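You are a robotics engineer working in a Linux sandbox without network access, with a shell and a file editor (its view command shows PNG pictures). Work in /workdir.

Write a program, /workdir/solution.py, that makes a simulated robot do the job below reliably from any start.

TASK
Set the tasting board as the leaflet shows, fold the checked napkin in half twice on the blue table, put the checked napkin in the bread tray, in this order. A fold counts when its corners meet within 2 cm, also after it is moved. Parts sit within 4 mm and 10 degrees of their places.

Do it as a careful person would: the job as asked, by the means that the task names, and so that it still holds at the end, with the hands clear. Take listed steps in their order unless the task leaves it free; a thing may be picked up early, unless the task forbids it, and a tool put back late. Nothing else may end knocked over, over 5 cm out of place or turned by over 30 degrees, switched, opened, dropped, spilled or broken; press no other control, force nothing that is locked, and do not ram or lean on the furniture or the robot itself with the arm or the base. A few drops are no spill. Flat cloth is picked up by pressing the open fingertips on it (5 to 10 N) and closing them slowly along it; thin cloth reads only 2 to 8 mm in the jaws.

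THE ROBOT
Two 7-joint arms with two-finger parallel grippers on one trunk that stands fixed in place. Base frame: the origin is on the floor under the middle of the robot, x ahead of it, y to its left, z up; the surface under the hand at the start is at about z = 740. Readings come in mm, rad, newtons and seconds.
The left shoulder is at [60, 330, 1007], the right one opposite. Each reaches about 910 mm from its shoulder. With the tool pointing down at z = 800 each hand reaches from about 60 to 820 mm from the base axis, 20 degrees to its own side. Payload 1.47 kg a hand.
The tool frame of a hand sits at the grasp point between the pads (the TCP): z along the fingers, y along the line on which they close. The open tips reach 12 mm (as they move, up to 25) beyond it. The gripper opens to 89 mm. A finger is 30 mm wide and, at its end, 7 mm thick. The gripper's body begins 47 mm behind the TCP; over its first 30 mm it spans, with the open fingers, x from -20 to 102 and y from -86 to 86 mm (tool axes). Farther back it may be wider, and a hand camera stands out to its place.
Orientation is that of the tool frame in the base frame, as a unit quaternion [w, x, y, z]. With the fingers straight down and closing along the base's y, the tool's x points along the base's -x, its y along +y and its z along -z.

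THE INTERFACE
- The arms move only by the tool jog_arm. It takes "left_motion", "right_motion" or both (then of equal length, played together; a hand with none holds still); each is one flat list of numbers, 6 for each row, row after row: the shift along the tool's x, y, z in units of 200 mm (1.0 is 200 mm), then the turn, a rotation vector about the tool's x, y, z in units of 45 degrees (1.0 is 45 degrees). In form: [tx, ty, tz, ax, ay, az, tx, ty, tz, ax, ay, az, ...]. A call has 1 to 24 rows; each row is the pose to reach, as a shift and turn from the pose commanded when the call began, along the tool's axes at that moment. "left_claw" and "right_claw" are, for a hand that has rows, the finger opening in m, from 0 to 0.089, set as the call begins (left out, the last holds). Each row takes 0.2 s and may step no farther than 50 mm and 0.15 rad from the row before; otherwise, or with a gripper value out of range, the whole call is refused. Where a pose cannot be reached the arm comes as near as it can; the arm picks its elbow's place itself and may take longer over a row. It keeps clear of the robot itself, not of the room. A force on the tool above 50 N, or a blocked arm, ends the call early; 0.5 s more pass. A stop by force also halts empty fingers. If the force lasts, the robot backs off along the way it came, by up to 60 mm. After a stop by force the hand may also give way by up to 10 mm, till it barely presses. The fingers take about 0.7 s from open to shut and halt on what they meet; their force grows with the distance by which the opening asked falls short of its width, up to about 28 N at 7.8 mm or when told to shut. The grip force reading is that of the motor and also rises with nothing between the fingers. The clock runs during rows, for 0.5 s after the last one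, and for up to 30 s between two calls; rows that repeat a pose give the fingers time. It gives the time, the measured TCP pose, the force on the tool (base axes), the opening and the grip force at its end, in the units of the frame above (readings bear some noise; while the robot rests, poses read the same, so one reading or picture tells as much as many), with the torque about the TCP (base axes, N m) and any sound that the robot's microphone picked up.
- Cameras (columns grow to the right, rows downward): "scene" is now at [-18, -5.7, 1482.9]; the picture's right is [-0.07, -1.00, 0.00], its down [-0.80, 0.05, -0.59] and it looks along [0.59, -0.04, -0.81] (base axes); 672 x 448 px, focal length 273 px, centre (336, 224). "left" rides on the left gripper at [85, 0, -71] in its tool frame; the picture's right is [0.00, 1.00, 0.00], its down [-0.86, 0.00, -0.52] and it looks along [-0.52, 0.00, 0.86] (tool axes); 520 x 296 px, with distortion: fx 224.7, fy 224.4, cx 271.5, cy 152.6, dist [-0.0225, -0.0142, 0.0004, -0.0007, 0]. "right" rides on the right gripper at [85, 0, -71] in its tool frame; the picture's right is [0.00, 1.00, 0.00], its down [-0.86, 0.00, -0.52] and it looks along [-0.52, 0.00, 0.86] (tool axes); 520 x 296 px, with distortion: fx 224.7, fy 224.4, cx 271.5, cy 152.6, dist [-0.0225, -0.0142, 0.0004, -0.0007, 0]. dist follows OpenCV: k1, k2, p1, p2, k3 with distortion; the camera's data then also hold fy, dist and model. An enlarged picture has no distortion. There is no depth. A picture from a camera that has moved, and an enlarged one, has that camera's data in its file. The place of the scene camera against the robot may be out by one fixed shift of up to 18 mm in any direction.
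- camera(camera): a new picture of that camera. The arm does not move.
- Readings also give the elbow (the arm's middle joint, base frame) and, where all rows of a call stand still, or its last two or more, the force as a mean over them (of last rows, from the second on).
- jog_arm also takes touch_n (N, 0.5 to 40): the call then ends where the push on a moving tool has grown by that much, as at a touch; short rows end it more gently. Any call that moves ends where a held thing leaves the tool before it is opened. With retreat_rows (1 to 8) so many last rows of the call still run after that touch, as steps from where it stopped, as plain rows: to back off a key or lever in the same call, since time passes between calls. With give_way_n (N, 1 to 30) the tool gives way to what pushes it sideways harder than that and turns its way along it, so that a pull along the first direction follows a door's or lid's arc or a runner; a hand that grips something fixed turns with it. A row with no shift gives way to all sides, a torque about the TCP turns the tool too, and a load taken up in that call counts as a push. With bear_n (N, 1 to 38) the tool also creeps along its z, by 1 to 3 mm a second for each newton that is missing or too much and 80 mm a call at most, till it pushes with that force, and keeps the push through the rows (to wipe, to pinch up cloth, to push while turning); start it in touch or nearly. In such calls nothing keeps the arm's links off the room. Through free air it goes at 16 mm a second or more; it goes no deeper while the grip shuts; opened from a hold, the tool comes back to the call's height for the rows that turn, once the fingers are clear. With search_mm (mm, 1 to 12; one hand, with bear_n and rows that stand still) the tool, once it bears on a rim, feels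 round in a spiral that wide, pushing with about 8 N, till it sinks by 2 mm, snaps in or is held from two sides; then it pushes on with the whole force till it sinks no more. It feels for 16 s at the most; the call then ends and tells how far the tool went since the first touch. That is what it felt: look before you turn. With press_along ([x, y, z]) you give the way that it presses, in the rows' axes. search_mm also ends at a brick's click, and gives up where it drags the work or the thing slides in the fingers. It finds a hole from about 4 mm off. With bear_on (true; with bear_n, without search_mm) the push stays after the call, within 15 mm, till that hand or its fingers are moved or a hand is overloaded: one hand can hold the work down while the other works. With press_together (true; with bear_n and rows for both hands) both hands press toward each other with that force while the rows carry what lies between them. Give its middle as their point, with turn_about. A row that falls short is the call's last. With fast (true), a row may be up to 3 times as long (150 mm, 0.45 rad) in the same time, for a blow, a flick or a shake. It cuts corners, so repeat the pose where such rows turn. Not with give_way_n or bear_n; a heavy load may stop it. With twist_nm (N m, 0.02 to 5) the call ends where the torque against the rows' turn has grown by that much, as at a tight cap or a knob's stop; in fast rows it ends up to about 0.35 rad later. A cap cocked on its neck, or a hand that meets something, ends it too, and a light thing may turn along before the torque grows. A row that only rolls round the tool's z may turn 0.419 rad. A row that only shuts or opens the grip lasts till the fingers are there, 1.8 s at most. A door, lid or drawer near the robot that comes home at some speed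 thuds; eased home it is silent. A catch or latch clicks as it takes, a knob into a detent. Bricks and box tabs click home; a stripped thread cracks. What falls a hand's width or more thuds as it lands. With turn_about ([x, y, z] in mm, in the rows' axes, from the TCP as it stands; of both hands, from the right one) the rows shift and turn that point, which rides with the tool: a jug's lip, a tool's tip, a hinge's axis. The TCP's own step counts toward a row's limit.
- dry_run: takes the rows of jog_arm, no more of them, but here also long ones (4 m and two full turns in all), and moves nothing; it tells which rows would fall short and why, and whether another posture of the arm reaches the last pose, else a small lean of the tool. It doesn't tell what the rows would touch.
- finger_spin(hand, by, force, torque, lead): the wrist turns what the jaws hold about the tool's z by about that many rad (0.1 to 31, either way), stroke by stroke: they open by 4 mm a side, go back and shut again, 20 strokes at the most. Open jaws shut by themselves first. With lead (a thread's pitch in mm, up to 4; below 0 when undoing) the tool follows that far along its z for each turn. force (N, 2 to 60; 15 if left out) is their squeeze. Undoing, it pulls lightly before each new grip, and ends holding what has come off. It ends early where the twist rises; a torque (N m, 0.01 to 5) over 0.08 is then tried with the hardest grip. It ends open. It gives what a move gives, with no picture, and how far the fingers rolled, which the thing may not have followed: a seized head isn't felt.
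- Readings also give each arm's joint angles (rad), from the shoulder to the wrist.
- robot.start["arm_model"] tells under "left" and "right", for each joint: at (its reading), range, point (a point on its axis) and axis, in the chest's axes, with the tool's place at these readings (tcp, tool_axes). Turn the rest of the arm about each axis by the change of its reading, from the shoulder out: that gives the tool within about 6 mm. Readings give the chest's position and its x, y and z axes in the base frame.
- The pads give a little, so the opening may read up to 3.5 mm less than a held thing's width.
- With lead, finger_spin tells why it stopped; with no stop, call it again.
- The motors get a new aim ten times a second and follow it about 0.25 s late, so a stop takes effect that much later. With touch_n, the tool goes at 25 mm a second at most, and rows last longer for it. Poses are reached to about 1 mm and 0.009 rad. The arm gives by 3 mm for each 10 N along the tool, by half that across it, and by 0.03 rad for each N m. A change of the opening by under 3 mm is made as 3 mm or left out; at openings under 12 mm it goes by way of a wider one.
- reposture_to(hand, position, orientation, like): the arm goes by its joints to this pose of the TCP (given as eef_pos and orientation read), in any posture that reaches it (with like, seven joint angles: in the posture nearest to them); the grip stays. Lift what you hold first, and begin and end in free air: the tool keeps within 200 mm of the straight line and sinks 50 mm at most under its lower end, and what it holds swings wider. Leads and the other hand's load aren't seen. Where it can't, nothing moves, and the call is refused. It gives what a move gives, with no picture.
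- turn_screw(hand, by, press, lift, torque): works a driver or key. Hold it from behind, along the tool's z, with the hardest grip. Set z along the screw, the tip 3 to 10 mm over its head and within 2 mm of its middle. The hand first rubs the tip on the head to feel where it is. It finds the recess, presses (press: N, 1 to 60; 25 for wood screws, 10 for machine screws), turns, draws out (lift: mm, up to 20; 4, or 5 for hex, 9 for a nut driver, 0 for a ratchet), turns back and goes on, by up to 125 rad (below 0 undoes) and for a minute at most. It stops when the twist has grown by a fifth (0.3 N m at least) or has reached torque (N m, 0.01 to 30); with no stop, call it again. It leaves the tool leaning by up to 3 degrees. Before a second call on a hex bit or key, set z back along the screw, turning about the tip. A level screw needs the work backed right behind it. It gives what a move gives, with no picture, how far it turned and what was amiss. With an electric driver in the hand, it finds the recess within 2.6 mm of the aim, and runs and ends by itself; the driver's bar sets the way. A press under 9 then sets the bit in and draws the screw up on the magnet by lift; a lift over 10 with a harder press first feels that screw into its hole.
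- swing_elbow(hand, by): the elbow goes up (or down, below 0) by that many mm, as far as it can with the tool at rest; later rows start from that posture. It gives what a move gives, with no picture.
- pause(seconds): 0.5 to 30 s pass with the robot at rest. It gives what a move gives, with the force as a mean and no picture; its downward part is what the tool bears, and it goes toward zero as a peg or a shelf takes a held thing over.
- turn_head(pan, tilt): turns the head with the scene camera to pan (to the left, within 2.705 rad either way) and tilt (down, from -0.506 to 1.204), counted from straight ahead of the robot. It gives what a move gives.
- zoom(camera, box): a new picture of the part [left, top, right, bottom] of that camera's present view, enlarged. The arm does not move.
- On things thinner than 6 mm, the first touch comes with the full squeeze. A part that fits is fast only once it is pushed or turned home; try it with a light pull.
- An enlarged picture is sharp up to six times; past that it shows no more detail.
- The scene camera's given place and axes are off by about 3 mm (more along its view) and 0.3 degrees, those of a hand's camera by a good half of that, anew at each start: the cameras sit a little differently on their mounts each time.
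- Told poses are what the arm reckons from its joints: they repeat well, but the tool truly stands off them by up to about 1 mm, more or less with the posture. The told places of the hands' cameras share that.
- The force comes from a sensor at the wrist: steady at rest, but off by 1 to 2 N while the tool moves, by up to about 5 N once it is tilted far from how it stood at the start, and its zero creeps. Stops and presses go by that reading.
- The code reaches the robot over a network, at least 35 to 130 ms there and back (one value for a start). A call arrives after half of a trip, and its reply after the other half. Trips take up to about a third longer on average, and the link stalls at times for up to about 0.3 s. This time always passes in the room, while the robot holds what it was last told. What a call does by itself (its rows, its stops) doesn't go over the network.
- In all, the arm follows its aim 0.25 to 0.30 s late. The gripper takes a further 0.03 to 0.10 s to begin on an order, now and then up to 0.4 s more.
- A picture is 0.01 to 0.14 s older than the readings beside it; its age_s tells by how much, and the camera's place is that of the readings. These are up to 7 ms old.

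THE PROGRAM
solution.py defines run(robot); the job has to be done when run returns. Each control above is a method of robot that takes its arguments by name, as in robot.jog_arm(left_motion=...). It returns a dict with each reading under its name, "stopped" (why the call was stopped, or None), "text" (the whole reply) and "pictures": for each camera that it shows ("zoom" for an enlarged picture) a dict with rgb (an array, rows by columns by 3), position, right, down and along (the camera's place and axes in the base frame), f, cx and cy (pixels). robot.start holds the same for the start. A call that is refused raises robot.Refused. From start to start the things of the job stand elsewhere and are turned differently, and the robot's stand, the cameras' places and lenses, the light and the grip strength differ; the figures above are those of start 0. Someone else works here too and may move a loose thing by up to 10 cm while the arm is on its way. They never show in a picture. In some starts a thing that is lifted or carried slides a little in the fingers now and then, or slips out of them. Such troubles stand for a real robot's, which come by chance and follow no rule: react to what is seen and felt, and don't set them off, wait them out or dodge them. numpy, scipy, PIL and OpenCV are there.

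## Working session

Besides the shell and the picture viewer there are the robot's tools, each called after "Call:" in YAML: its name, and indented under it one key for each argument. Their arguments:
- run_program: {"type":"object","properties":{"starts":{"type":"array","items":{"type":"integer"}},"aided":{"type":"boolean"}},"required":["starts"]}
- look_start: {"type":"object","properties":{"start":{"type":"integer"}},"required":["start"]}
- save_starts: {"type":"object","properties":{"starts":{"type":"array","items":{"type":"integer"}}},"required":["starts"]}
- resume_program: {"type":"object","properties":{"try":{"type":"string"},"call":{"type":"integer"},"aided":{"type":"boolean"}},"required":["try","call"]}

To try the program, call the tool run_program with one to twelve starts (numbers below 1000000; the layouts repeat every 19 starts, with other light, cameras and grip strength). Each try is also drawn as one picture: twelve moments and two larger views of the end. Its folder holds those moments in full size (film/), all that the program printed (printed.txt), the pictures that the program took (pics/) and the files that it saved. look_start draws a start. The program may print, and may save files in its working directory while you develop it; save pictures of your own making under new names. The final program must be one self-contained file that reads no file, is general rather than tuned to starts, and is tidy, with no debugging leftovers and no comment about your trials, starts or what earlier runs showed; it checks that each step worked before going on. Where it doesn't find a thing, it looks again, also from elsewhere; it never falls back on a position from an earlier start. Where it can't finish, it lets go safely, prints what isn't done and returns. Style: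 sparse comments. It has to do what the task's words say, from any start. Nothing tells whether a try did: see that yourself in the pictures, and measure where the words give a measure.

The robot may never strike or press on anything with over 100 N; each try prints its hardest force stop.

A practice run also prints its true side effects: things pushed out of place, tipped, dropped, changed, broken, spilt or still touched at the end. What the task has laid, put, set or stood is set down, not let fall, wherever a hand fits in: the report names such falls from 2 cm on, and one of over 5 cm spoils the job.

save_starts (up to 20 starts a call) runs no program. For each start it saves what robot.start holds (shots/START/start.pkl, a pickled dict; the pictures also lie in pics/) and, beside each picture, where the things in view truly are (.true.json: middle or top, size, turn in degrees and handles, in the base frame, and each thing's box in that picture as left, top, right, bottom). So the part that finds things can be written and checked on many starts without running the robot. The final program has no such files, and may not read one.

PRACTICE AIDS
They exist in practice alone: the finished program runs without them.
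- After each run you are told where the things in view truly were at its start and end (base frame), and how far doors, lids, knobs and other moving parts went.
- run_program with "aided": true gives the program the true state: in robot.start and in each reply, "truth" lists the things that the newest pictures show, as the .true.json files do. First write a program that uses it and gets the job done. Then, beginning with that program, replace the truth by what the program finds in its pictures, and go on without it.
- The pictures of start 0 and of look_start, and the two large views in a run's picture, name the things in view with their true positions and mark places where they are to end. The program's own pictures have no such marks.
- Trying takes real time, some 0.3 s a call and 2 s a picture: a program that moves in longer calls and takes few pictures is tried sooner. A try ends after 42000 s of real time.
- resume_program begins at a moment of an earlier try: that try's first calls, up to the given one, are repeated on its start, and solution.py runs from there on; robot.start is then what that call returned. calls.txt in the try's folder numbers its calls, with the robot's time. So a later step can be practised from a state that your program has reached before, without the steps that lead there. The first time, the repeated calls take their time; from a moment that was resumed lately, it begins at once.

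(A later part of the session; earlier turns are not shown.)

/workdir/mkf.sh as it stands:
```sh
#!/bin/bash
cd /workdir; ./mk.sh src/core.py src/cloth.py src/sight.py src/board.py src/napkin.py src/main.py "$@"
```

```bash
cd /workdir && ./mkf.sh && cat src/sight.py
```

```text
# ---------------------------------------------------------------- seeing the board and its parts

BOARD_SIZE, BOARD_TOP, SEAT = (296.0, 108.0), 762.0, 749.0
PLACES = (-108.0, -36.0, 36.0, 108.0)
RIM_RADIUS, RIM_HEIGHT = 24.8, 86.3
CARD_WIDTH, CARD_HEIGHT, RACK_SEAT = 44.0, 50.0, 745.0
WIDE = 78.0
# the cards in the leaflet's order, each with the mix of log colours that brings it out
CARDS = {"white": (0, 0.3, 0.7), "yellow": (0.3, 1, -0.8), "red": (1, -1, 0), "green": (-0.75, 1, -0.25)}


def is_table(rgb):
    r, g, b = channels(rgb)
    return (b > 1.3 * r) & (b > 1.15 * g)


def is_wood(rgb):
    r, g, b = channels(rgb)
    return (r > 1.3 * b) & (g > 1.08 * b) & (r < 2.2 * g)


def blobs(mask, least):
    labels = ndimage.label(mask)[0]
    return [labels == i for i in 1 + np.flatnonzero(np.bincount(labels.ravel())[1:] > least)]


def hull(mask):
    filled = np.zeros(mask.shape, np.uint8)
    if mask.any():
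        cv2.fillConvexPoly(filled, cv2.convexHull(cv2.findNonZero(mask.astype(np.uint8))), 1)
    return filled > 0


def table_top(rgb):
    """The table with all that stands on it, in a picture from above."""
    blue = ndimage.binary_opening(is_table(rgb), iterations=2)
    return hull(np.any([np.zeros_like(blue)] + blobs(blue, blue.sum() / 20), 0))


def has_colour(rgb, colour):
    r, g, b = channels(rgb)
    if colour == "white":
        return (r < 1.14 * g) & (b > 0.79 * g) & (b < 1.12 * g) & (g > 72)
    if colour == "yellow":
        return (b < 0.47 * g) & (r > g) & (r < 1.42 * g) & (g > 50)
    if colour == "red":
        return (r > 1.8 * g) & (r > 50)
    return (g > 1.1 * r) & (g > 1.2 * b)


def fit_edges(view, centre, angle, marks, reaches, play=0.5):
    """Shifts and turns a model till its marks lie on edges; also returns the normals of those that do.

    A mark is a point, its outward normal and the mix of log colours that rises across it.
    """
    points, normals, mixes = (np.array(m, float) for m in zip(*marks))
    for reach in reaches:
        turn = Rotation.from_rotvec(angle * UP)
        p, n, steps = turn.apply(points), turn.apply(normals), span(-reach, reach, 0.2)
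        colours = np.log(view.sample(centre + p[:, None] + steps[:, None] * n[:, None]) + 6)
        rise = ndimage.gaussian_filter1d((colours * mixes[:, None]).sum(2), 3, axis=1, order=1)
        clear = (rise.max(1) > 0.015) & view.sees(centre + p, 4)
        if clear.sum() < 12:
            return centre, angle, n[:0]
        found = np.array([peak(r) for r in rise]) * 0.2 - reach
        change, good = robust_solve(np.c_[n[:, :2], np.cross(p, n)[:, 2]][clear], found[clear], play)
        centre, angle = centre + [*change[:2], 0], angle + change[2]
    return centre, angle, n[clear][good]


def outline_marks(view, centre, angle, size):
    """Marks on the silhouette of a wooden block that stands on the table, its top's middle at `centre`."""
    marks = []
    for n, t, depth, length in ((X, Y, *size), (-X, Y, *size), (Y, X, *size[::-1]), (-Y, X, *size[::-1])):
        facing = (view.eye - centre) @ heading(angle + bearing(n)) > depth / 2
        edge = n * depth / 2 + facing * (TABLE - centre[2]) * UP
        marks += [(edge + s * t, n, [-0.5, 0, 0.5]) for s in span(24 - length / 2, length / 2 - 24, 6)]
    return marks


def find_block(view, size, top, name, least=0.55):
    """Middle and turn of the wooden block of that size on the blue table."""
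    points = grid((top + TABLE) / 2 * UP, X, span(100, 1000, 4), Y, span(-850, 850, 4))
    rgb = view.sample(points)
    wood = (is_wood(rgb) & table_top(rgb)).astype(np.float32)
    table = is_table(rgb).astype(np.float32)
    offsets = grid(np.zeros(3), X, span(-220, 220, 4), Y, span(-220, 220, 4))
    best = (0.0, None, None)
    for angle in span(0, PI, PI / 45):
        out = np.max([np.abs(offsets @ heading(angle + a)) - s / 2 for a, s in zip((0, PI / 2), size)], 0)
        inside, band = (m.astype(np.float32) / m.sum() for m in (out < 0, (out > 6) & (out < 26)))
        score = cv2.filter2D(wood, -1, inside - band) + 0.3 * cv2.filter2D(table, -1, band)
        if score.max() > best[0]:
            best = (score.max(), at_height(points.reshape(-1, 3)[score.argmax()], top), angle)
    if best[0] < least:
        raise Failed(f"the {name} is not in sight")
    return best[1:]


class Board:
    """The tasting board: `along` runs from the first place to the last, `front` to the slots."""

    def __init__(self, centre, angle):
        self.centre, self.angle = centre, angle
        self.along, self.front = heading(angle), heading(angle - PI / 2)
        self.wells = [centre + u * self.along - 16 * self.front for u in PLACES]
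        self.slots = [centre + u * self.along + 40 * self.front for u in PLACES]

    def distance(self, p):
        """How far p is outside the board's outline."""
        return np.max([abs((p - self.centre) @ a) - s / 2 for a, s in zip((self.along, self.front), BOARD_SIZE)], 0)

    def fitted(self, view, radius=0, play=0.5):
        """The board set on its outline, wells and slots, from guesses within `radius` of this one.

        Also returns its support: the geometric mean of the numbers of marks that fix it along and across.
        """
        dark = [1 / 3] * 3
        marks = outline_marks(view, self.centre, self.angle, BOARD_SIZE)
        for place in PLACES:
            marks += [([place, 16, 0] + 23.5 * heading(a), heading(a), dark) for a in span(0, 6.1, PI / 14)]
            marks += [([place + u, s * 2.25 - 40, 0], s * Y, dark) for u in span(-20, 20, 2.5) for s in (-1, 1)]
            marks += [([place + s * 23, v - 40, 0], s * X, dark) for v in span(-1.2, 1.2, 0.3) for s in (-1, 1)]
        steps, fits = span(-radius, radius, 10), []
        for guess in grid(self.centre, self.along, steps, self.front, steps).reshape(-1, 3):
            centre, angle, normals = fit_edges(view, guess, self.angle, marks, (9, 4, 2 + play), play)
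            fits.append((Board(centre, angle), abs(np.linalg.det((normals.T @ normals)[:2, :2])) ** 0.5))
        return max(fits, key=lambda fit: fit[1])


def goldness(rgb):
    return np.log((rgb[..., 1] + 6) / (rgb[..., 2] + 6))


def find_rims(view, centre, radius):
    """Clearness and middle of the level gold rims at the height of `centre`, the clearest first."""
    steps = span(-radius - 30, radius + 30)
    points = grid(centre, X, steps, Y, steps)
    gold = cv2.GaussianBlur(goldness(view.sample(points)), (0, 0), 0.6)
    score = np.zeros_like(gold)
    for a in span(0, 6.2, PI / 20):
        inner, on, outer = (np.roll(gold, -np.round((RIM_RADIUS + d) * heading(a)[:2]).astype(int), (0, 1))
                            for d in (-3.5, 0, 3.5))
        score += np.clip(on - np.maximum(inner, outer), -0.05, 0.1) / 4
    score = cv2.GaussianBlur(score, (0, 0), 0.5)[30:-30, 30:-30]
    points, rims = points[30:-30, 30:-30], []
    while score.max() > 0.25:
        rims.append((score.max(), points.reshape(-1, 3)[score.argmax()]))
        score[np.linalg.norm(points - rims[-1][1], axis=2) < 35] = 0
    return rims


def fit_rim(view, centre, reach, tolerance):
    """The middle of the rim near `centre`, or None. Its size tells if it is at another height."""
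    height = centre[2]
    normals = np.array([heading(a) for a in span(0, 6.2, PI / 36)])
    for reach in (reach, 3.0, 2.0):
        steps = span(-reach - 3, reach + 3, 0.2)
        gold = goldness(view.sample(centre + (RIM_RADIUS + steps)[:, None] * normals[:, None]))
        ridge = -ndimage.gaussian_filter1d(gold, 5, axis=1, order=2)[:, 15:-15]
        clear = (ridge.max(1) > 0.001) & view.sees(centre + (RIM_RADIUS + reach) * normals, 4)
        if clear.sum() < 20:
            return None
        found = np.array([peak(r) for r in ridge]) * 0.2 - reach
        change, good = robust_solve(np.c_[normals[:, :2], np.ones(len(found))][clear], found[clear], 0.5)
        centre = view.eye + (centre + [*change[:2], 0] - view.eye) * RIM_RADIUS / (RIM_RADIUS + change[2])
    if abs(centre[2] - height) < tolerance:
        centre = view.at_height(centre, height)
    return centre if good.sum() >= 24 else None


def standing_card(view, patch):
    """The middle and direction of the top edge of an upright card that covers these points of the table."""
    top = RACK_SEAT + CARD_HEIGHT
    middle = view.at_height(patch.mean(0), top - 17)
    upright = view.at_height(middle + 17 * UP, patch[0, 2]) - view.at_height(middle - 17 * UP, patch[0, 2])
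    spread = 12 * np.cov(patch[:, :2].T) - np.outer(upright[:2], upright[:2])
    return at_height(middle, top), bearing(np.linalg.eigh(spread)[1][:, 1])


def stands_out(view, top, angle, colour):
    """Whether a narrow stripe of the card's colour, which sheen may have paled, runs through `top`."""
    rgb = np.median(view.sample(grid(top, heading(angle), span(-12, 12), heading(angle + PI / 2), [0, -8, 8])), 0)
    level, shades = np.log(rgb + 6) @ CARDS[colour], np.array([rgb[0], 2 * rgb[0] - rgb[0].min()])
    return level[0] > level[1:].max() + 0.2 and has_colour(shades, colour).any()


def fit_card(view, top, angle, colour):
    """The middle and direction of a standing card's top edge, seen edge-on from above; or None."""
    def level(along, across):
        points = grid(top, heading(away), along, heading(away + PI / 2), across)
        return np.log(view.sample(points) + 6) @ CARDS[colour]

    away, fall = wrap(angle, bearing(top - view.eye), PI), -np.array(CARDS[colour])
    sides = [([u, s * 1.5, 0], s * Y, fall) for s in (-1, 1) for u in span(-16, 14, 2)]
    end = [([CARD_WIDTH / 2, v, 0], X, fall) for v in span(-0.8, 0.8, 0.2)]
    across = ndimage.gaussian_filter1d(level(span(-12, 8), span(-15, 15, 0.5)).mean(0), 2)
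    top = top + (peak(across) / 2 - 15) * heading(away + PI / 2)
    top, away, _ = fit_edges(view, top, away, sides, (3,), 1.2)
    along = level(span(0, 45, 0.5), span(-0.5, 0.5, 0.5)).mean(1)
    top = top + (np.argmax(along < np.median(along[:16]) - 0.25) / 2 - CARD_WIDTH / 2) * heading(away)
    top, away, on_edges = fit_edges(view, top, away, sides + end, (2.5, 2), 1.2)
    return (top, wrap(away, angle, PI)) if len(on_edges) >= 24 and stands_out(view, top, away, colour) else None


def card_face(view, near, colour):
    """The points of the table's level at which a picture shows the card's colour."""
    points = grid(at_height(near, TABLE + 3), X, span(-70, 70), Y, span(-70, 70))
    mask = ndimage.binary_opening(has_colour(view.sample(points), colour), iterations=2)
    patches = [points[m] for m in blobs(ndimage.binary_closing(mask, iterations=2), 300) if m.sum() < 4000]
    return min(patches, key=lambda p: apart(p.mean(0), near)) if patches else None


def fit_flat_card(view, face, colour):
    """The middle of a card that lies flat on the bare table and the way to its top, where the print is; or None."""
    fall = -np.array(CARDS[colour])
    marks = [([s * CARD_HEIGHT / 2, v, 0], s * X, fall) for s in (-1, 1) for v in span(-18, 18, 3)]
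    marks += [([u, s * CARD_WIDTH / 2, 0], s * Y, fall) for s in (-1, 1) for u in span(-18, 18, 3)]
    turn = math.radians(cv2.minAreaRect(face[:, :2].astype(np.float32))[2])
    fits = [fit_edges(view, face.mean(0), turn + a, marks, (7, 3, 2)) for a in (0, PI / 2)]
    middle, angle, on_edges = max(fits, key=lambda fit: len(fit[2]))
    up, side = heading(angle), heading(angle + PI / 2)
    around = [grid(middle, a, span(-24, 24, 3), b, [-42, -32, 32, 42]) for a, b in ((up, side), (side, up))]
    if len(on_edges) < 32 or min(is_table(view.sample(points)).mean() for points in around) < 0.8:
        return None
    face = np.log(view.sample(grid(middle, up, span(-21, 21, 0.5), side, span(-18, 18, 0.5))) + 6)
    ink = np.square(face - np.median(face, (0, 1))).sum((1, 2))
    return middle, angle + (PI if ink[:42].sum() > ink[43:].sum() else 0)


def wide_grips(view, face):
    """Places and yaws at which wide open jaws close on a fallen card and on nothing else, the best first."""
    middle = face.mean(0)
    points = grid(middle, X, span(-70, 70), Y, span(-70, 70))
    bare = is_table(view.sample(points)) | is_table(view.sample(points + 13 * UP)) | ~view.sees(points)
    other = ~bare & (KDTree(face).query(points)[0] > 3)
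    other, grips = points[ndimage.binary_opening(other, iterations=2)], []
    for yaw, offset in itertools.product(np.arange(0, 2 * PI, PI / 36), span(-20, 20, 2)):
        p = middle + offset * heading(yaw)
        gaps = np.abs((other - p) @ np.c_[heading(yaw), heading(yaw + PI / 2)]) - [15, WIDE / 2 + 10]
        room = gaps.max(1).min(initial=3.5)
        if room > 2:
            grips.append((abs(offset) - 2 * room, p, yaw))
    return [grip[1:] for grip in sorted(grips, key=lambda grip: grip[0])]


def stripe_end(view, p, along, mix, play):
    """The end of a level stripe of card thickness that runs back from near p, within `play` to the side."""
    across, us, vs = np.cross(UP, along), span(-16, 10, 0.2), span(-play - 2.6, play + 2.6, 0.2)
    level = np.log(view.sample(grid(p, along, us, across, vs)) + 20) @ mix
    rise = ndimage.gaussian_filter1d(level[10:45].mean(0), 2, order=1)
    side = 13 + peak(rise[5:-21] - rise[21:-5])
    fall = -ndimage.gaussian_filter1d(level[:, round(side) - 3:round(side) + 4].mean(1), 2, order=1)
    if fall.max() < 0.02:
        raise Failed("the card is not beside its slot")
    return p + (us[0] + 0.2 * peak(fall)) * along + (vs[0] + 0.2 * side) * across


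def card_to_slot(view, foot, outward, board, k):
    """The shift and turn that take a card, which stands on the wood beside its slot, over that slot.

    Both are measured at their ends that face the camera; `outward` points that way along the card.
    """
    past_card = [(foot + d * outward - board.centre) @ board.along for d in span(25, 48, 0.5)]
    front = [([u, -BOARD_SIZE[1] / 2, 0], -Y, [-0.5, 0, 0.5]) for u in past_card if abs(u) < 146]
    board = Board(*fit_edges(view, board.centre, board.angle, front, (6, 2))[:2])
    turn = wrap(board.angle - bearing(outward), 0, PI)
    along = heading(bearing(outward) + turn)
    card = stripe_end(view, foot + CARD_WIDTH / 2 * outward, outward, list(CARDS.values())[k], 3)
    slot = stripe_end(view, board.slots[k] + 23 * along, along, [-0.5, -0.5, 0], 0)
    return (slot - 23 * along) - (card - CARD_WIDTH / 2 * outward), turn


def find_board(view, before):
    """The board in a picture from afar; `before` is where it was last seen, or None."""
    centre, angle = find_block(view, BOARD_SIZE, BOARD_TOP, "board", 0.4)
    if before:
        guesses = [Board(centre, wrap(angle, before.angle, PI)), before]
    else:
        guesses = [Board(centre, angle), Board(centre, angle + PI)]
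    board, support = max((guess.fitted(view, 10, 1.0) for guess in guesses), key=lambda fit: fit[1])
    if support < 45:
        raise Failed("the board is not in sight")
    return board


class Survey:
    """The right half of the table: the board, the glasses, the cards and the room between them."""

    def __init__(self, arms, board=None):
        arms.park([R], {R: 1.5 * PI})
        self.middle = middle = np.array([500.0, -360.0, TABLE])
        self.view = view = arms.look("scene", [middle, middle + 100 * UP], 320, tiles=2)
        self.board = arms.find(lambda picture: find_board(picture, board), R, [middle[1]], view)
        self.points = grid(middle, X, span(-380, 380, 2), Y, span(-380, 380, 2))
        rgb = view.sample(self.points)
        self.bare = 2 * ndimage.distance_transform_edt(ndimage.binary_closing(is_table(rgb), iterations=2))
        self.table = table_top(rgb)
        napkin = Cloth(view, middle, 380, 2.0)
        self.free = ~(ndimage.binary_dilation(napkin.mask, iterations=4) & (napkin.area > 4000))
        paper = self.find_leaflet(rgb)
        self.leaflet = 2 * ndimage.distance_transform_edt(paper)
        self.free &= ~ndimage.binary_dilation(paper, iterations=3)
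        self.rack = self.find_rack(rgb)
        self.glasses, self.cards = [], {}
        self.add(view)

    def through_glasses(self, view):
        sights = [view.at_height(self.points, z) for z in span(SEAT, SEAT + 90, 10)]
        return np.any([apart(points, well) < 31 for points in sights for well in self.board.wells], 0)

    def find_leaflet(self, rgb):
        behind = self.points[..., 0] > self.board.centre[0] - 60
        white = ndimage.binary_opening(has_colour(rgb, "white") & self.table & self.free & behind, iterations=2)
        paper = white & largest(ndimage.binary_closing(white, iterations=5)) & ~self.through_glasses(self.view)
        return hull(ndimage.binary_opening(paper, iterations=2)) & (paper.sum() > 1000)

    def find_rack(self, rgb):
        """Points along the middle of the cards' rack."""
        points = self.view.at_height(self.points, TABLE + 10)
        wood = is_wood(rgb) & self.table & self.free & (self.board.distance(points) > 20)
        wood = ndimage.binary_opening(wood & ~has_colour(rgb, "yellow"), iterations=2)
        points = points[wood & largest(ndimage.binary_dilation(wood, iterations=15))]
        if len(points) < 200:
            raise Failed("the cards' rack is not in sight")
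        middle, along = points.mean(0), heading(bearing(np.linalg.eigh(np.cov(points[:, :2].T))[1][:, 1]))
        return np.array([middle + u * along for u in span(*np.percentile((points - middle) @ along, [2, 98]), 10)])

    def add(self, view):
        """Notes the glasses and cards in a picture that are not known yet."""
        for _, rim in find_rims(view, self.middle + RIM_HEIGHT * UP, 380):
            raised = view.at_height(rim, SEAT + RIM_HEIGHT)
            rim = raised if self.board.distance(raised) < 0 else rim
            if len(self.glasses) < 4 and all(apart(rim, g) > 40 for g in self.glasses):
                self.glasses.append(rim)
        rgb = view.sample(self.points)
        for colour in CARDS.keys() - self.cards.keys():
            mask = has_colour(rgb, colour) & self.free
            if colour == "white":
                mask &= ~self.through_glasses(view)
            mask = ndimage.binary_opening(ndimage.binary_closing(mask, iterations=2), iterations=2)
            patches = [m for m in blobs(mask, 60) if m.sum() < 900 and self.table[m].all()]
            in_rack = [m for m in patches if apart(self.rack, standing_card(view, self.points[m])[0]).min() < 15]
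            if patches:
                patch = max(in_rack or patches, key=lambda m: np.sum(rgb[m].max(1) - 80 * (colour == "white")))
                top, angle = standing_card(view, self.points[patch])
                self.cards[colour] = top, bearing(self.rack[-1] - self.rack[0]) if in_rack else angle

    def loose_glasses(self, filled):
        return [g for g in self.glasses if all(apart(g, self.board.wells[k]) > 35 for k in filled)]

    def search(self, arms, found):
        """Goes over the table with the hand's camera till `found` holds."""
        for x, y in ((350, -560), (350, -400), (350, -240), (620, -240), (620, -400), (620, -560)):
            if found():
                return
            rise(arms)
            arms.move({R: within_reach(R, np.array([x, y, 990.0]), 1.5 * PI)}, {R: OPEN}, rest=2)
            self.add(arms.look(R))
        if not found():
            raise Failed("a glass or card is not in sight")

    def value(self, image, p):
        index = (np.asarray(p) - self.points[0, 0])[..., :2] / 2
        return ndimage.map_coordinates(image, np.moveaxis(np.atleast_2d(index), -1, 0), order=1, mode="nearest")
```

```bash
cd /workdir && cat src/board.py
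```

```text
# ---------------------------------------------------------------- setting the board

CLEAR = 915.0


def low_route(survey, start, goal, obstacles, wary=2.5, own=70):
    """Points for the foot of a carried thing: low, and over bare table if it can be, so that a slip does no harm.

    An obstacle is a middle, the distance to keep from it and the height of its top.
    What the survey shows within `own` of the start is the thing itself.
    """
    cells, bare = survey.points[::5, ::5], survey.bare[::5, ::5]
    raised = (survey.board.distance(cells) < 35) | (bare < 26) & (apart(cells, start) >= own)
    height = np.where(raised, BOARD_TOP, TABLE)
    for centre, radius, top in obstacles:
        near = apart(cells, centre) < min(radius, apart(centre, start) - 8, apart(centre, goal) - 8)
        height[near] = np.maximum(height[near], top)
    cost = 1 + wary * np.clip(1 - bare / 45, 0, 1) + np.maximum(height - BOARD_TOP, 0) / 8 + survey.leaflet[::5, ::5]
    index = np.arange(cost.size).reshape(cost.shape)
    links = [(index[1:-1, 1:-1].ravel(), np.roll(index, (i, j), (0, 1))[1:-1, 1:-1].ravel(), math.hypot(i, j))
             for i, j in itertools.product((-1, 0, 1), repeat=2) if i or j]
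    a, b, w = (np.concatenate(v) for v in zip(*[(a, b, d * cost.ravel()[b]) for a, b, d in links]))
    cells = cells.reshape(-1, 3)
    first, last = (np.argmin(np.linalg.norm((cells - p)[:, :2], axis=1)) for p in (start, goal))
    before = dijkstra(sparse.csr_matrix((w, (a, b)), (cost.size,) * 2), indices=first, return_predecessors=True)[1]
    chain = [last]
    while before[chain[0]] >= 0:
        chain.insert(0, before[chain[0]])
    route = np.vstack([start, start, cells[chain[1:-1]], goal, goal])
    route[1:-1] = ndimage.uniform_filter1d(route, 3, axis=0)[1:-1]
    route[:, 2] = ndimage.maximum_filter1d(height.ravel()[[first, first, *chain[1:-1], last, last]], 5) + 14
    return route


def carry_along(arms, route, yaw, below, turn_at=0):
    """Takes the point `below` the TCP along the route, turning to `yaw` at one of its points."""
    before = arms.pose(R)[3]
    poses = [within_reach(R, p, before, below) for p in route[:turn_at + 1]]
    arms.follow({R: poses + [within_reach(R, p, yaw, below) for p in route[turn_at:]]}, step=15)


def settle(arms, goal, below=0.0):
    """Goes to a pose, and on till the readings put the point `below` the TCP in its place."""
    arms.move({R: goal}, rest=1)
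    for _ in range(3):
        error = goal[:3] - arms.tcp(R) + below * (axes(goal) - arms.tool(R))[:, 2]
        if np.linalg.norm(error) < 0.25:
            break
        arms.shift_by([R], error, rest=1)


def rise(arms):
    arms.move({R: within_reach(R, at_height(arms.tcp(R), max(CLEAR, arms.tcp(R)[2])), arms.pose(R)[3])})


def travel(arms, p, yaw, opening):
    rise(arms)
    arms.move({R: within_reach(R, at_height(p, CLEAR), yaw)}, {R: opening})


def camera_room(survey, p, yaw):
    """How far the hand's camera keeps from the leaflet, and the wrist from its stop; negative if they do not."""
    housing = [p - 105 * heading(yaw) + s * heading(yaw + PI / 2) for s in (-35, 35)]
    return min(15 - survey.value(survey.leaflet, housing).max() / 2, 100 * (2.75 - abs(wrap(yaw - middle_yaw(p)))))


def board_yaw(survey, p):
    """The yaw at which the jaws close across the board at p."""
    yaws = [wrist_yaw(survey.board.angle + a, p) for a in (0, PI)]
    return max(yaws, key=lambda yaw: camera_room(survey, p, yaw) + math.cos(yaw) - 0.7 * math.sin(yaw))


def refit_board(arms, view, board):
    """The board by the part of the hand's picture that lies above the fingers; None if it is not there."""
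    view.rgb = view.rgb[:int(view.project(arms.tcp(R) + arms.tool(R) @ [15, 0, 25])[1])]
    board, support = board.fitted(view, 5)
    return board if support > 16 else None


def press_down(arms, goal, depth, below):
    """Lowers what is held from `goal` till it bears. Returns the depth still missing and where it bears."""
    settle(arms, goal, below)
    force, torque = arms.force(R), arms.torque(R)
    arms.shift_by([R], (depth + 8) * axes(goal)[:, 2], touch_n=2.5, step=4)
    arms.shift_by([R], [0, 0, 0], rest=4, bear_n=4)
    force, torque = arms.force(R) - force, arms.torque(R) - torque
    contact = (np.cross(UP, torque) - below * at_height(force, 0)) / max(force[2], 1)
    return depth - (goal[2] - arms.tcp(R)[2]), contact


def back_up(arms, z):
    arms.move({R: shifted(arms.pose(R), (z - arms.tcp(R)[2]) * UP)}, step=6)


def glass_yaw(survey, glass, wanted):
    """The yaw nearest to `wanted` at which the open fingers and the camera have room at this glass."""
    others = [(g, 28) for g in survey.glasses if apart(g, glass) > 30] + [(p, 4) for p in survey.rack]

    def room(yaw):
        gaps = [math.hypot(max(abs((p - glass) @ heading(yaw)) - 15, 0),
                           max(abs((p - glass) @ heading(yaw + PI / 2)) - 50, 0)) - r for p, r in others]
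        return min(gaps + [camera_room(survey, glass, yaw), 8])

    return max((wrist_yaw(wanted + a, glass) for a in span(-PI, PI, PI / 18)),
               key=lambda yaw: room(yaw) - 0.5 * abs(yaw - wanted))


def pick_glass(arms, rim, yaw, levels):
    """Grips a glass that stands on one of these levels from above. Returns its rim's middle."""
    travel(arms, rim, yaw, 72)
    for _ in range(3):
        arms.move({R: within_reach(R, rim + 50 * UP, yaw)}, rest=1)
        view = arms.look(R, rim, 50)
        rims = [r for z in levels for r in find_rims(view, at_height(rim, z + RIM_HEIGHT), 20)]
        rim = fit_rim(view, max(rims, key=lambda r: r[0])[1], 5, 7) if rims else None
        if rim is None:
            break
        if apart(rim, arms.tcp(R)) < 5:
            arms.move({R: within_reach(R, rim + 30 * UP, yaw)})
            if arms.move({R: within_reach(R, rim - 5 * UP, yaw)}, touch_n=4):
                break
            arms.grip({R: 42})
            if 46 < arms.width(R) < 57:
                return rim
            arms.grip({R: 72})
            break
    raise Failed("the glass is not where it was")


def rim_in_hand(arms, view, expected):
    """The middle of the held glass's rim in tool axes."""
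    for slid in (0, 8, 16):
        rim = fit_rim(view, arms.tcp(R) + arms.tool(R) @ (expected + slid * UP), 7, 0)
        if rim is not None and arms.width(R) > 46:
            return (rim - arms.tcp(R)) @ arms.tool(R)
    raise Failed("the glass is not in the hand")


def seat_glass(arms, goal, below):
    """Lowers the held glass into the well under it, moving away from wherever it bears on the rim."""
    for allowed in (2, 2, 2, 3, 3, 5, 5):
        missing, contact = press_down(arms, goal, BOARD_TOP + 4 - SEAT, below)
        if missing < allowed:
            return
        back_up(arms, goal[2])
        goal = shifted(goal, -unit(contact) * (1.5 if missing < 8 else 2.5))
    raise Failed("the glass does not go into its well")


def release_glass(arms, well):
    """Lets go of the glass in its well and looks at it; if it leans, moves its foot under it."""
    seated, upright = arms.pose(R), at_height(well, SEAT + RIM_HEIGHT)
    for allowed in (4.5, 4.5, 6, 12):
        arms.grip({R: 66})
        arms.move({R: shifted(seated, 62 * UP)}, {R: 76}, rest=1)
        rim = fit_rim(arms.look(R, upright, 45), upright, 10, 5)
        off = np.inf if rim is None else np.linalg.norm(rim - upright)
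        if off < allowed:
            return
        if off > 18 or arms.move({R: seated}, touch_n=4):
            break
        arms.grip({R: 42})
        seated = shifted(seated, 2.5 * unit(at_height(rim - upright, 0)))
        arms.move({R: seated}, rest=1)
    raise Failed("the glass does not stand in its well")


def place_glass(arms, survey, filled):
    """Stands one more glass in a well. Returns the number of that well."""
    board = survey.board
    empty = [k for k in range(4) if k not in filled]
    survey.search(arms, lambda: survey.loose_glasses(filled))
    loose = survey.loose_glasses(filled)
    glass, k = min(itertools.product(loose, empty), key=lambda pair: apart(pair[0], board.wells[pair[1]]))
    yaw = board_yaw(survey, board.wells[k])
    levels = [TABLE] if board.distance(glass) > 10 else [SEAT, BOARD_TOP]
    rim = pick_glass(arms, glass, glass_yaw(survey, glass, yaw), levels)
    gripped = (rim - arms.tcp(R)) @ arms.tool(R)
    first_seen = rim_in_hand(arms, arms.look(R), gripped)
    others = [g for g in loose if g is not glass] + [board.wells[j] for j in filled]
    obstacles = [(g, 80, SEAT + 90) for g in others] + [(p, 44, RACK_SEAT + CARD_HEIGHT) for p in survey.rack]
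    route = low_route(survey, rim, board.wells[k], obstacles)
    edge = max(1, int(np.argmax([board.distance(p) < 60 for p in route])))
    held, way_back = gripped, route[:0]
    try:
        for leg in (route[:edge], route[edge:]):
            room = [min([apart(p, g) for g in others] + [80]) for p in leg]
            carry_along(arms, leg, yaw, held[2] + RIM_HEIGHT, int(np.argmax(room)))
            way_back = np.vstack([leg[::-1], way_back])
            arms.shift_by([R], [0, 0, 0])
            view = arms.look(R)
            slid = rim_in_hand(arms, view, first_seen) - first_seen
            held = gripped + slid * (np.linalg.norm(slid) > 4)
            board = refit_board(arms, view, board) or board
        if board is survey.board:
            raise Failed("the board is not where it was")
        below = held[2] + RIM_HEIGHT
        goal = within_reach(R, board.wells[k] + 4 * UP + held[0] * heading(yaw), wrap(board.angle, yaw, PI), below)
        seat_glass(arms, goal, below)
    except Failed:
        if len(way_back) and arms.width(R) > 46:
            carry_along(arms, way_back, arms.pose(R)[3], held[2] + RIM_HEIGHT)
        raise
    release_glass(arms, board.wells[k])
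    return k


def hand_room(survey, route, yaw, half_width=55):
    """How far the hand's body keeps from the glasses and the leaflet while the fingertips are on the table."""
    offsets = np.reshape(survey.board.wells, (-1, 1, 3)) - route
    gaps = np.hypot(np.maximum(np.abs(offsets @ heading(yaw) + 41) - 61, 0),
                    np.maximum(np.abs(offsets @ heading(yaw + PI / 2)) - half_width, 0))
    return min(gaps.min() - 28, *(camera_room(survey, p, yaw) + 5 for p in route))


def roomy_yaw(survey, route):
    yaws = wrist_yaw(PI + np.array(sorted(span(-PI, PI, PI / 12), key=abs)), route[0])
    return max(yaws, key=lambda yaw: min(hand_room(survey, np.array(route), yaw), 15))


def clear_spot(survey, colour):
    """A place on the bare table with room for a leaning hand to its left and right."""
    cells, bare = survey.points[::5, ::5], survey.bare[::5, ::5]
    bare = np.where(apart(cells, survey.cards[colour][0]) < 60, np.maximum(bare, 30), bare)
    room = np.minimum(2 * bare, 80)
    cards = [top for c, (top, _) in survey.cards.items() if c != colour] + survey.board.slots
    for p, radius in [(card, 2) for card in cards] + [(well, RIM_RADIUS) for well in survey.board.wells]:
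        offset = p - cells
        room = np.minimum(room, np.hypot(offset[..., 0], offset[..., 1] - offset[..., 1].clip(-150, 230)) - radius)
    return cells.reshape(-1, 3)[np.argmax(room - apart(cells, [480, -300]) / 8)]


def look_at_card(arms, survey, near, colour):
    """A picture of a fallen card from above, and the points at which it shows the card."""
    for _ in range(3):
        yaw = roomy_yaw(survey, [near])
        travel(arms, near, yaw, 54)
        arms.move({R: within_reach(R, at_height(near + 40 * heading(yaw), 880), yaw)}, rest=1)
        view = arms.look(R, at_height(near, TABLE), 70)
        face = card_face(view, near, colour)
        if face is None:
            break
        if apart(face.mean(0), near) < 25:
            return view, face
        near = face.mean(0)
    raise Failed(f"the {colour} card is not where it was")


def drag_card(arms, survey, route):
    """Draws a fallen card along the route under the shut fingertips, for as long as they stay on it."""
    middle, yaw = route[0], roomy_yaw(survey, route)
    travel(arms, middle, yaw, 0)
    arms.move({R: within_reach(R, at_height(middle, SEAT + 95), yaw, SHUT)})
    touched = arms.move({R: within_reach(R, at_height(middle, TABLE - 5), yaw, SHUT)}, touch_n=2.5)
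    if not touched or arms.tcp(R)[2] > TABLE + CARD_HEIGHT + SHUT:
        raise Failed("the fallen card is out of reach")
    for p in route:
        z = arms.tcp(R)[2] + SHUT * arms.tool(R)[2, 2]
        if z < TABLE + 1.2 or arms.move({R: within_reach(R, at_height(p, z), yaw, SHUT)}, step=4, rest=3, bear_n=4):
            return


def grip_edges(arms, goal, opening):
    """Takes a fallen card by its edges, with the fingertips on the table."""
    arms.move({R: shifted(goal, 50 * UP)}, {R: opening})
    arms.touch_down({R: goal})
    for gap in np.arange(opening, CARD_HEIGHT + 3, -8):
        arms.shift_by([R], [0, 0, 0], {R: gap}, rest=3, bear_n=2)
    arms.shift_by([R], 1.0 * UP)
    arms.grip({R: CARD_WIDTH - 8})
    if not arms.holds(R):
        raise Failed("the card is not in the hand")


def move_card(arms, route, opening, yaw, turned):
    """Takes a fallen card at `yaw`, carries it along the route and lays it down at the yaw `turned`."""
    travel(arms, route[0], yaw, opening)
    grip_edges(arms, fingertips_at(at_height(route[0], TABLE), yaw, opening), opening)
    end = at_height(route[-1], arms.tcp(R)[2])
    turn = [pose(end + 32 * UP, a) for a in (yaw, turned) if turned != yaw]
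    arms.follow({R: [pose(p + (end[2] - TABLE) * UP, yaw) for p in route] + turn}, step=15)
    arms.move({R: pose(end + UP, turned)}, step=5)
    arms.grip({R: opening})


def card_turn(survey, route, angle):
    """The yaws at which to take a flat card and to lay it down, so that its top points most to the left; or None."""
    def roomy(yaws, points):
        return [yaw for yaw in wrist_yaw(yaws, points[-1]) if hand_room(survey, points, yaw) > 12]

    takes, lays = roomy(angle + PI / 2 * np.arange(4), route), roomy(PI / 36 * np.arange(72), route[-1:])
    return min(itertools.product(takes, lays), default=None,
               key=lambda yaws: abs(wrap(angle + yaws[1] - yaws[0] - PI / 2)) + 0.01 * abs(yaws[1] - yaws[0]))


def lay_card_ready(arms, survey, colour):
    """Brings a fallen card to a clear spot, flat and with its top to the left. Returns its pose."""
    def way_from(p):
        return low_route(survey, p, spot, obstacles, wary=30)

    near, spot = survey.cards[colour][0], clear_spot(survey, colour)
    obstacles = [(well, 90, SEAT + 90) for well in survey.board.wells] + [(p, 44, BOARD_TOP) for p in survey.rack]
    obstacles += [(top, 55, top[2]) for other, (top, _) in survey.cards.items() if other != colour]
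    for _ in range(7):
        view, face = look_at_card(arms, survey, near, colour)
        flat = fit_flat_card(view, face, colour)
        if flat and apart(flat[0], spot) < 15 and abs(wrap(flat[1] - PI / 2)) < 0.15:
            return flat
        route = way_from(flat[0] if flat else face.mean(0))
        yaws = flat and card_turn(survey, route, flat[1])
        grips = ((p, wrist_yaw(a, p)) for p, a in wide_grips(view, face))
        grip = next(((p, a) for p, a in grips if hand_room(survey, np.vstack([p, route]), a, 86) > 8), None)
        if yaws:
            width = CARD_WIDTH if abs(math.cos(yaws[0] - flat[1])) > 0.5 else CARD_HEIGHT
            move_card(arms, route, width + 10, *yaws)
        elif grip:
            move_card(arms, way_from(grip[0]), WIDE, grip[1], grip[1])
        else:
            drag_card(arms, survey, route)
        near = arms.tcp(R)
    raise Failed(f"the {colour} card cannot be laid flat")


def stand_card(arms, middle, angle):
    """Takes a flat card with a leaning hand and tips it upright. Returns its top edge and direction."""
    up = heading(angle)
    goal = fingertips_at(at_height(middle, TABLE), angle, 54, -up[:2])
    travel(arms, middle, angle, 54)
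    arms.move({R: shifted(goal, 130 * UP)})
    grip_edges(arms, goal, 54)
    now, held = arms.pose(R), (middle - 1.5 * UP - arms.tcp(R)) @ arms.tool(R)
    turning = [shifted(now, np.r_[0, 0, 0, 0, a * up[:2]]) for a in np.linspace(0, PI / 2, 14)]
    arms.follow({R: [pose(middle + 35 * UP - axes(P) @ held, P[3], P[4:]) for P in turning]}, step=15, rest=2)
    arms.shift_by([R], -20 * UP, touch_n=2, step=3)
    arms.shift_by([R], [0, 0, 0], rest=4, bear_n=2)
    arms.grip({R: 56})
    arms.shift_by([R], 70 * UP, step=15)
    return at_height(middle, TABLE + CARD_HEIGHT), angle - PI / 2


def find_standing_card(arms, top, angle, colour, yaw):
    """Centres the hand over a card. Returns its top edge and direction, or None if it does not stand there."""
    def view_from(height):
        arms.move({R: within_reach(R, at_height(top, height), wrap(angle, yaw, PI))}, rest=1)
        return arms.look(R, top, 40)

    travel(arms, top, yaw, 22)
    view = view_from(870)
    found, face = fit_card(view, top, angle, colour), card_face(view, top, colour)
    if not found and face is not None and not fit_flat_card(view, face, colour):
        top, angle = standing_card(view, face)
        found = fit_card(view_from(870), top, angle, colour)
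    for _ in range(3):
        if not found:
            break
        top, angle = found
        found = fit_card(view_from(845), top, angle, colour)
        if found and apart(found[0], top) < 1.5 and abs(found[1] - angle) < 0.03:
            return found
    return None


def pick_card(arms, survey, colour, turn):
    """Grips a card by its faces, standing it up first if it has fallen. Returns the middle of its top edge.

    A card in the rack is taken with the hand turned by `turn` against it, so that its front stays in front.
    """
    top, angle = survey.cards[colour]
    in_rack = abs(wrap(angle, -PI / 2, PI) + PI / 2) < 0.4
    yaw = wrist_yaw(wrap(angle, -PI / 2, PI) + turn, top) if in_rack else wrap(angle, middle_yaw(top), PI)
    found = find_standing_card(arms, top, angle, colour, yaw)
    if not found:
        top, angle = stand_card(arms, *lay_card_ready(arms, survey, colour))
        found = find_standing_card(arms, top, angle, colour, wrap(angle, middle_yaw(top), PI))
    if found:
        top, yaw = found[0], wrap(found[1], arms.pose(R)[3], PI)
        settle(arms, within_reach(R, top + 36 * UP, yaw))
        if not arms.move({R: within_reach(R, top + 8 * UP, yaw)}, touch_n=4):
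            arms.grip({R: 0})
            if 1.2 < arms.width(R) < 5:
                return top
        arms.grip({R: 22})
    raise Failed(f"the {colour} card is not where it was")


def slot_in(arms, goal, depth, below):
    """Lowers the held card into the slot under it, feeling for the slot if it bears on the rim."""
    along, across = heading(goal[3]), heading(goal[3] + PI / 2)
    for u, v in [*itertools.product((0, 1.3, -1.3), (0, 0.9, -0.9)), (0, 2.2), (0, -2.2)]:
        if press_down(arms, shifted(goal, u * along + v * across), depth, below)[0] < 5:
            return
        back_up(arms, goal[2])
    raise Failed("the card does not go into its slot")


def insert_card(arms, board, k, yaw, below):
    """Stands the held card on the wood beside its slot, looks, and moves it over into the slot."""
    arms.move({R: within_reach(R, board.slots[k] + 7 * board.front + 14 * UP, yaw, below)}, rest=1)
    board = refit_board(arms, arms.look(R), board) or board
    beside = within_reach(R, board.slots[k] + 7 * board.front + 12 * UP, wrap(board.angle, yaw, PI), below)
    slid = press_down(arms, beside, 12, below)[0]
    if abs(slid) > 2:
        arms.grip({R: 12})
        arms.grip({R: 0})
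    below += slid
    foot, outward = at_height(arms.tcp(R) + below * arms.tool(R)[:, 2], BOARD_TOP), -heading(arms.pose(R)[3])
    try:
        shift, turn = card_to_slot(arms.look(R, foot + 22 * outward, 22), foot, outward, board, k)
        goal = shifted(arms.pose(R), np.r_[shift + 3.5 * UP, turn])
    finally:
        back_up(arms, arms.tcp(R)[2] + 3.5)
    slot_in(arms, goal, BOARD_TOP + 2.5 - SEAT, below)
    return board


def look_at_slot(arms, board, k):
    """The top edge of the card in the k-th slot, or None, and whether it is home; the hand is over that slot."""
    top = at_height(board.slots[k], SEAT + CARD_HEIGHT)
    arms.move({R: within_reach(R, top + 48 * UP, arms.pose(R)[3])})
    arms.grip({R: 22}, rest=1)
    found = fit_card(arms.look(R, top, 35), top, board.angle, list(CARDS)[k])
    return found, bool(found) and abs((found[0] - top) @ board.along) < 5 and apart(found[0], top) < 10


def place_card(arms, survey, k, again):
    """Stands the k-th card in the k-th slot, with the face that was to the front still to the front."""
    board, colour = survey.board, list(CARDS)[k]
    yaw = board_yaw(survey, board.slots[k])
    if again:
        travel(arms, board.slots[k], yaw, 22)
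        found, home = look_at_slot(arms, board, k)
        if home:
            return
        if found and apart(found[0], board.slots[k]) < 15:
            survey.cards[colour] = found
    survey.search(arms, lambda: colour in survey.cards)
    top = pick_card(arms, survey, colour, yaw - board.angle)
    home, below = arms.pose(R), arms.tcp(R)[2] - top[2] + CARD_HEIGHT
    cards = [(slot, board.angle) for slot in board.slots[:k]]
    cards += [survey.cards[c] for c in list(CARDS)[k + 1:] if c in survey.cards]
    obstacles = [(well, 56, SEAT + 90) for well in board.wells]
    obstacles += [(p + u * heading(a), 32, SEAT + CARD_HEIGHT) for u in (-20, 0, 20) for p, a in cards]
    route = low_route(survey, top, board.slots[k] + 7 * board.front, obstacles, own=0)
    arms.shift_by([R], 18 * UP, step=6)
    room = [min([apart(p, o[0]) for o in obstacles] + [50]) for p in route]
    carry_along(arms, route, yaw, below, int(np.argmax(room)))
    try:
        board = insert_card(arms, board, k, yaw, below)
    except Failed:
        if arms.width(R) > 1.2:
            carry_along(arms, route[::-1], home[3], below, len(route) - 1 - int(np.argmax(room)))
            slot_in(arms, shifted(home, 17 * UP), 17, below)
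            arms.grip({R: 22})
        raise
    lean = 0.08 * board.front  # keeps the opening finger off the glass
    arms.move({R: shifted(arms.pose(R), np.r_[(arms.tcp(R)[2] - SEAT - 6) * lean + 2 * UP, 0, -lean[:2]])}, rest=1)
    arms.grip({R: 13})
    if not look_at_slot(arms, board, k)[1]:
        raise Failed(f"the {colour} card does not stand in its slot")


def attempt(arms, step, tries=4):
    """Runs a step, and again after a failure; the step is told how often it has failed."""
    for failures in range(tries):
        try:
            return step(failures)
        except (Failed, arms.robot.Refused) as problem:
            make_safe(arms)
            if failures == tries - 1:
                raise Failed(str(problem))
            print(f"{problem}; trying again")


def make_safe(arms):
    """Sets down whatever the hands hold, and raises them."""
    for h in HANDS:
        if arms.holds(h):
            if arms.move({h: shifted(arms.pose(h), (TABLE + 15 - arms.tcp(h)[2]) * UP)}, touch_n=3, step=3):
                arms.grip({h: min(arms.width(h) + 14, OPEN)})
        elif not arms.asked[h]:
            arms.grip({h: 24})
        arms.shift_by([h], max(CLEAR - arms.tcp(h)[2], 0) * UP, give_way_n=25)


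def set_board(arms):
    def survey():
        nonlocal board
        seen = Survey(arms, board)
        board = seen.board
        return seen

    def calibrate(_):
        nonlocal board
        seen = survey()
        near = board.centre - 70 * X
        travel(arms, near, wrist_yaw(1.5 * PI, near), OPEN)
        arms.shift_by([R], [0, 0, 0], rest=3)
        arms.calibrate_hand(R)
        close, support = board.fitted(arms.look(R), 40)
        if support < 35:
            raise Failed("the board is not where it was")
        arms.calibrate_scene(seen.view, board.wells + board.slots, close.wells + close.slots)
        board = close

    board, filled = None, []
    attempt(arms, calibrate)
    for _ in range(4):
        filled.append(attempt(arms, lambda _: place_glass(arms, survey(), filled)))
    for k in range(4):
        attempt(arms, lambda failures: place_card(arms, survey(), k, failures), 5)
```

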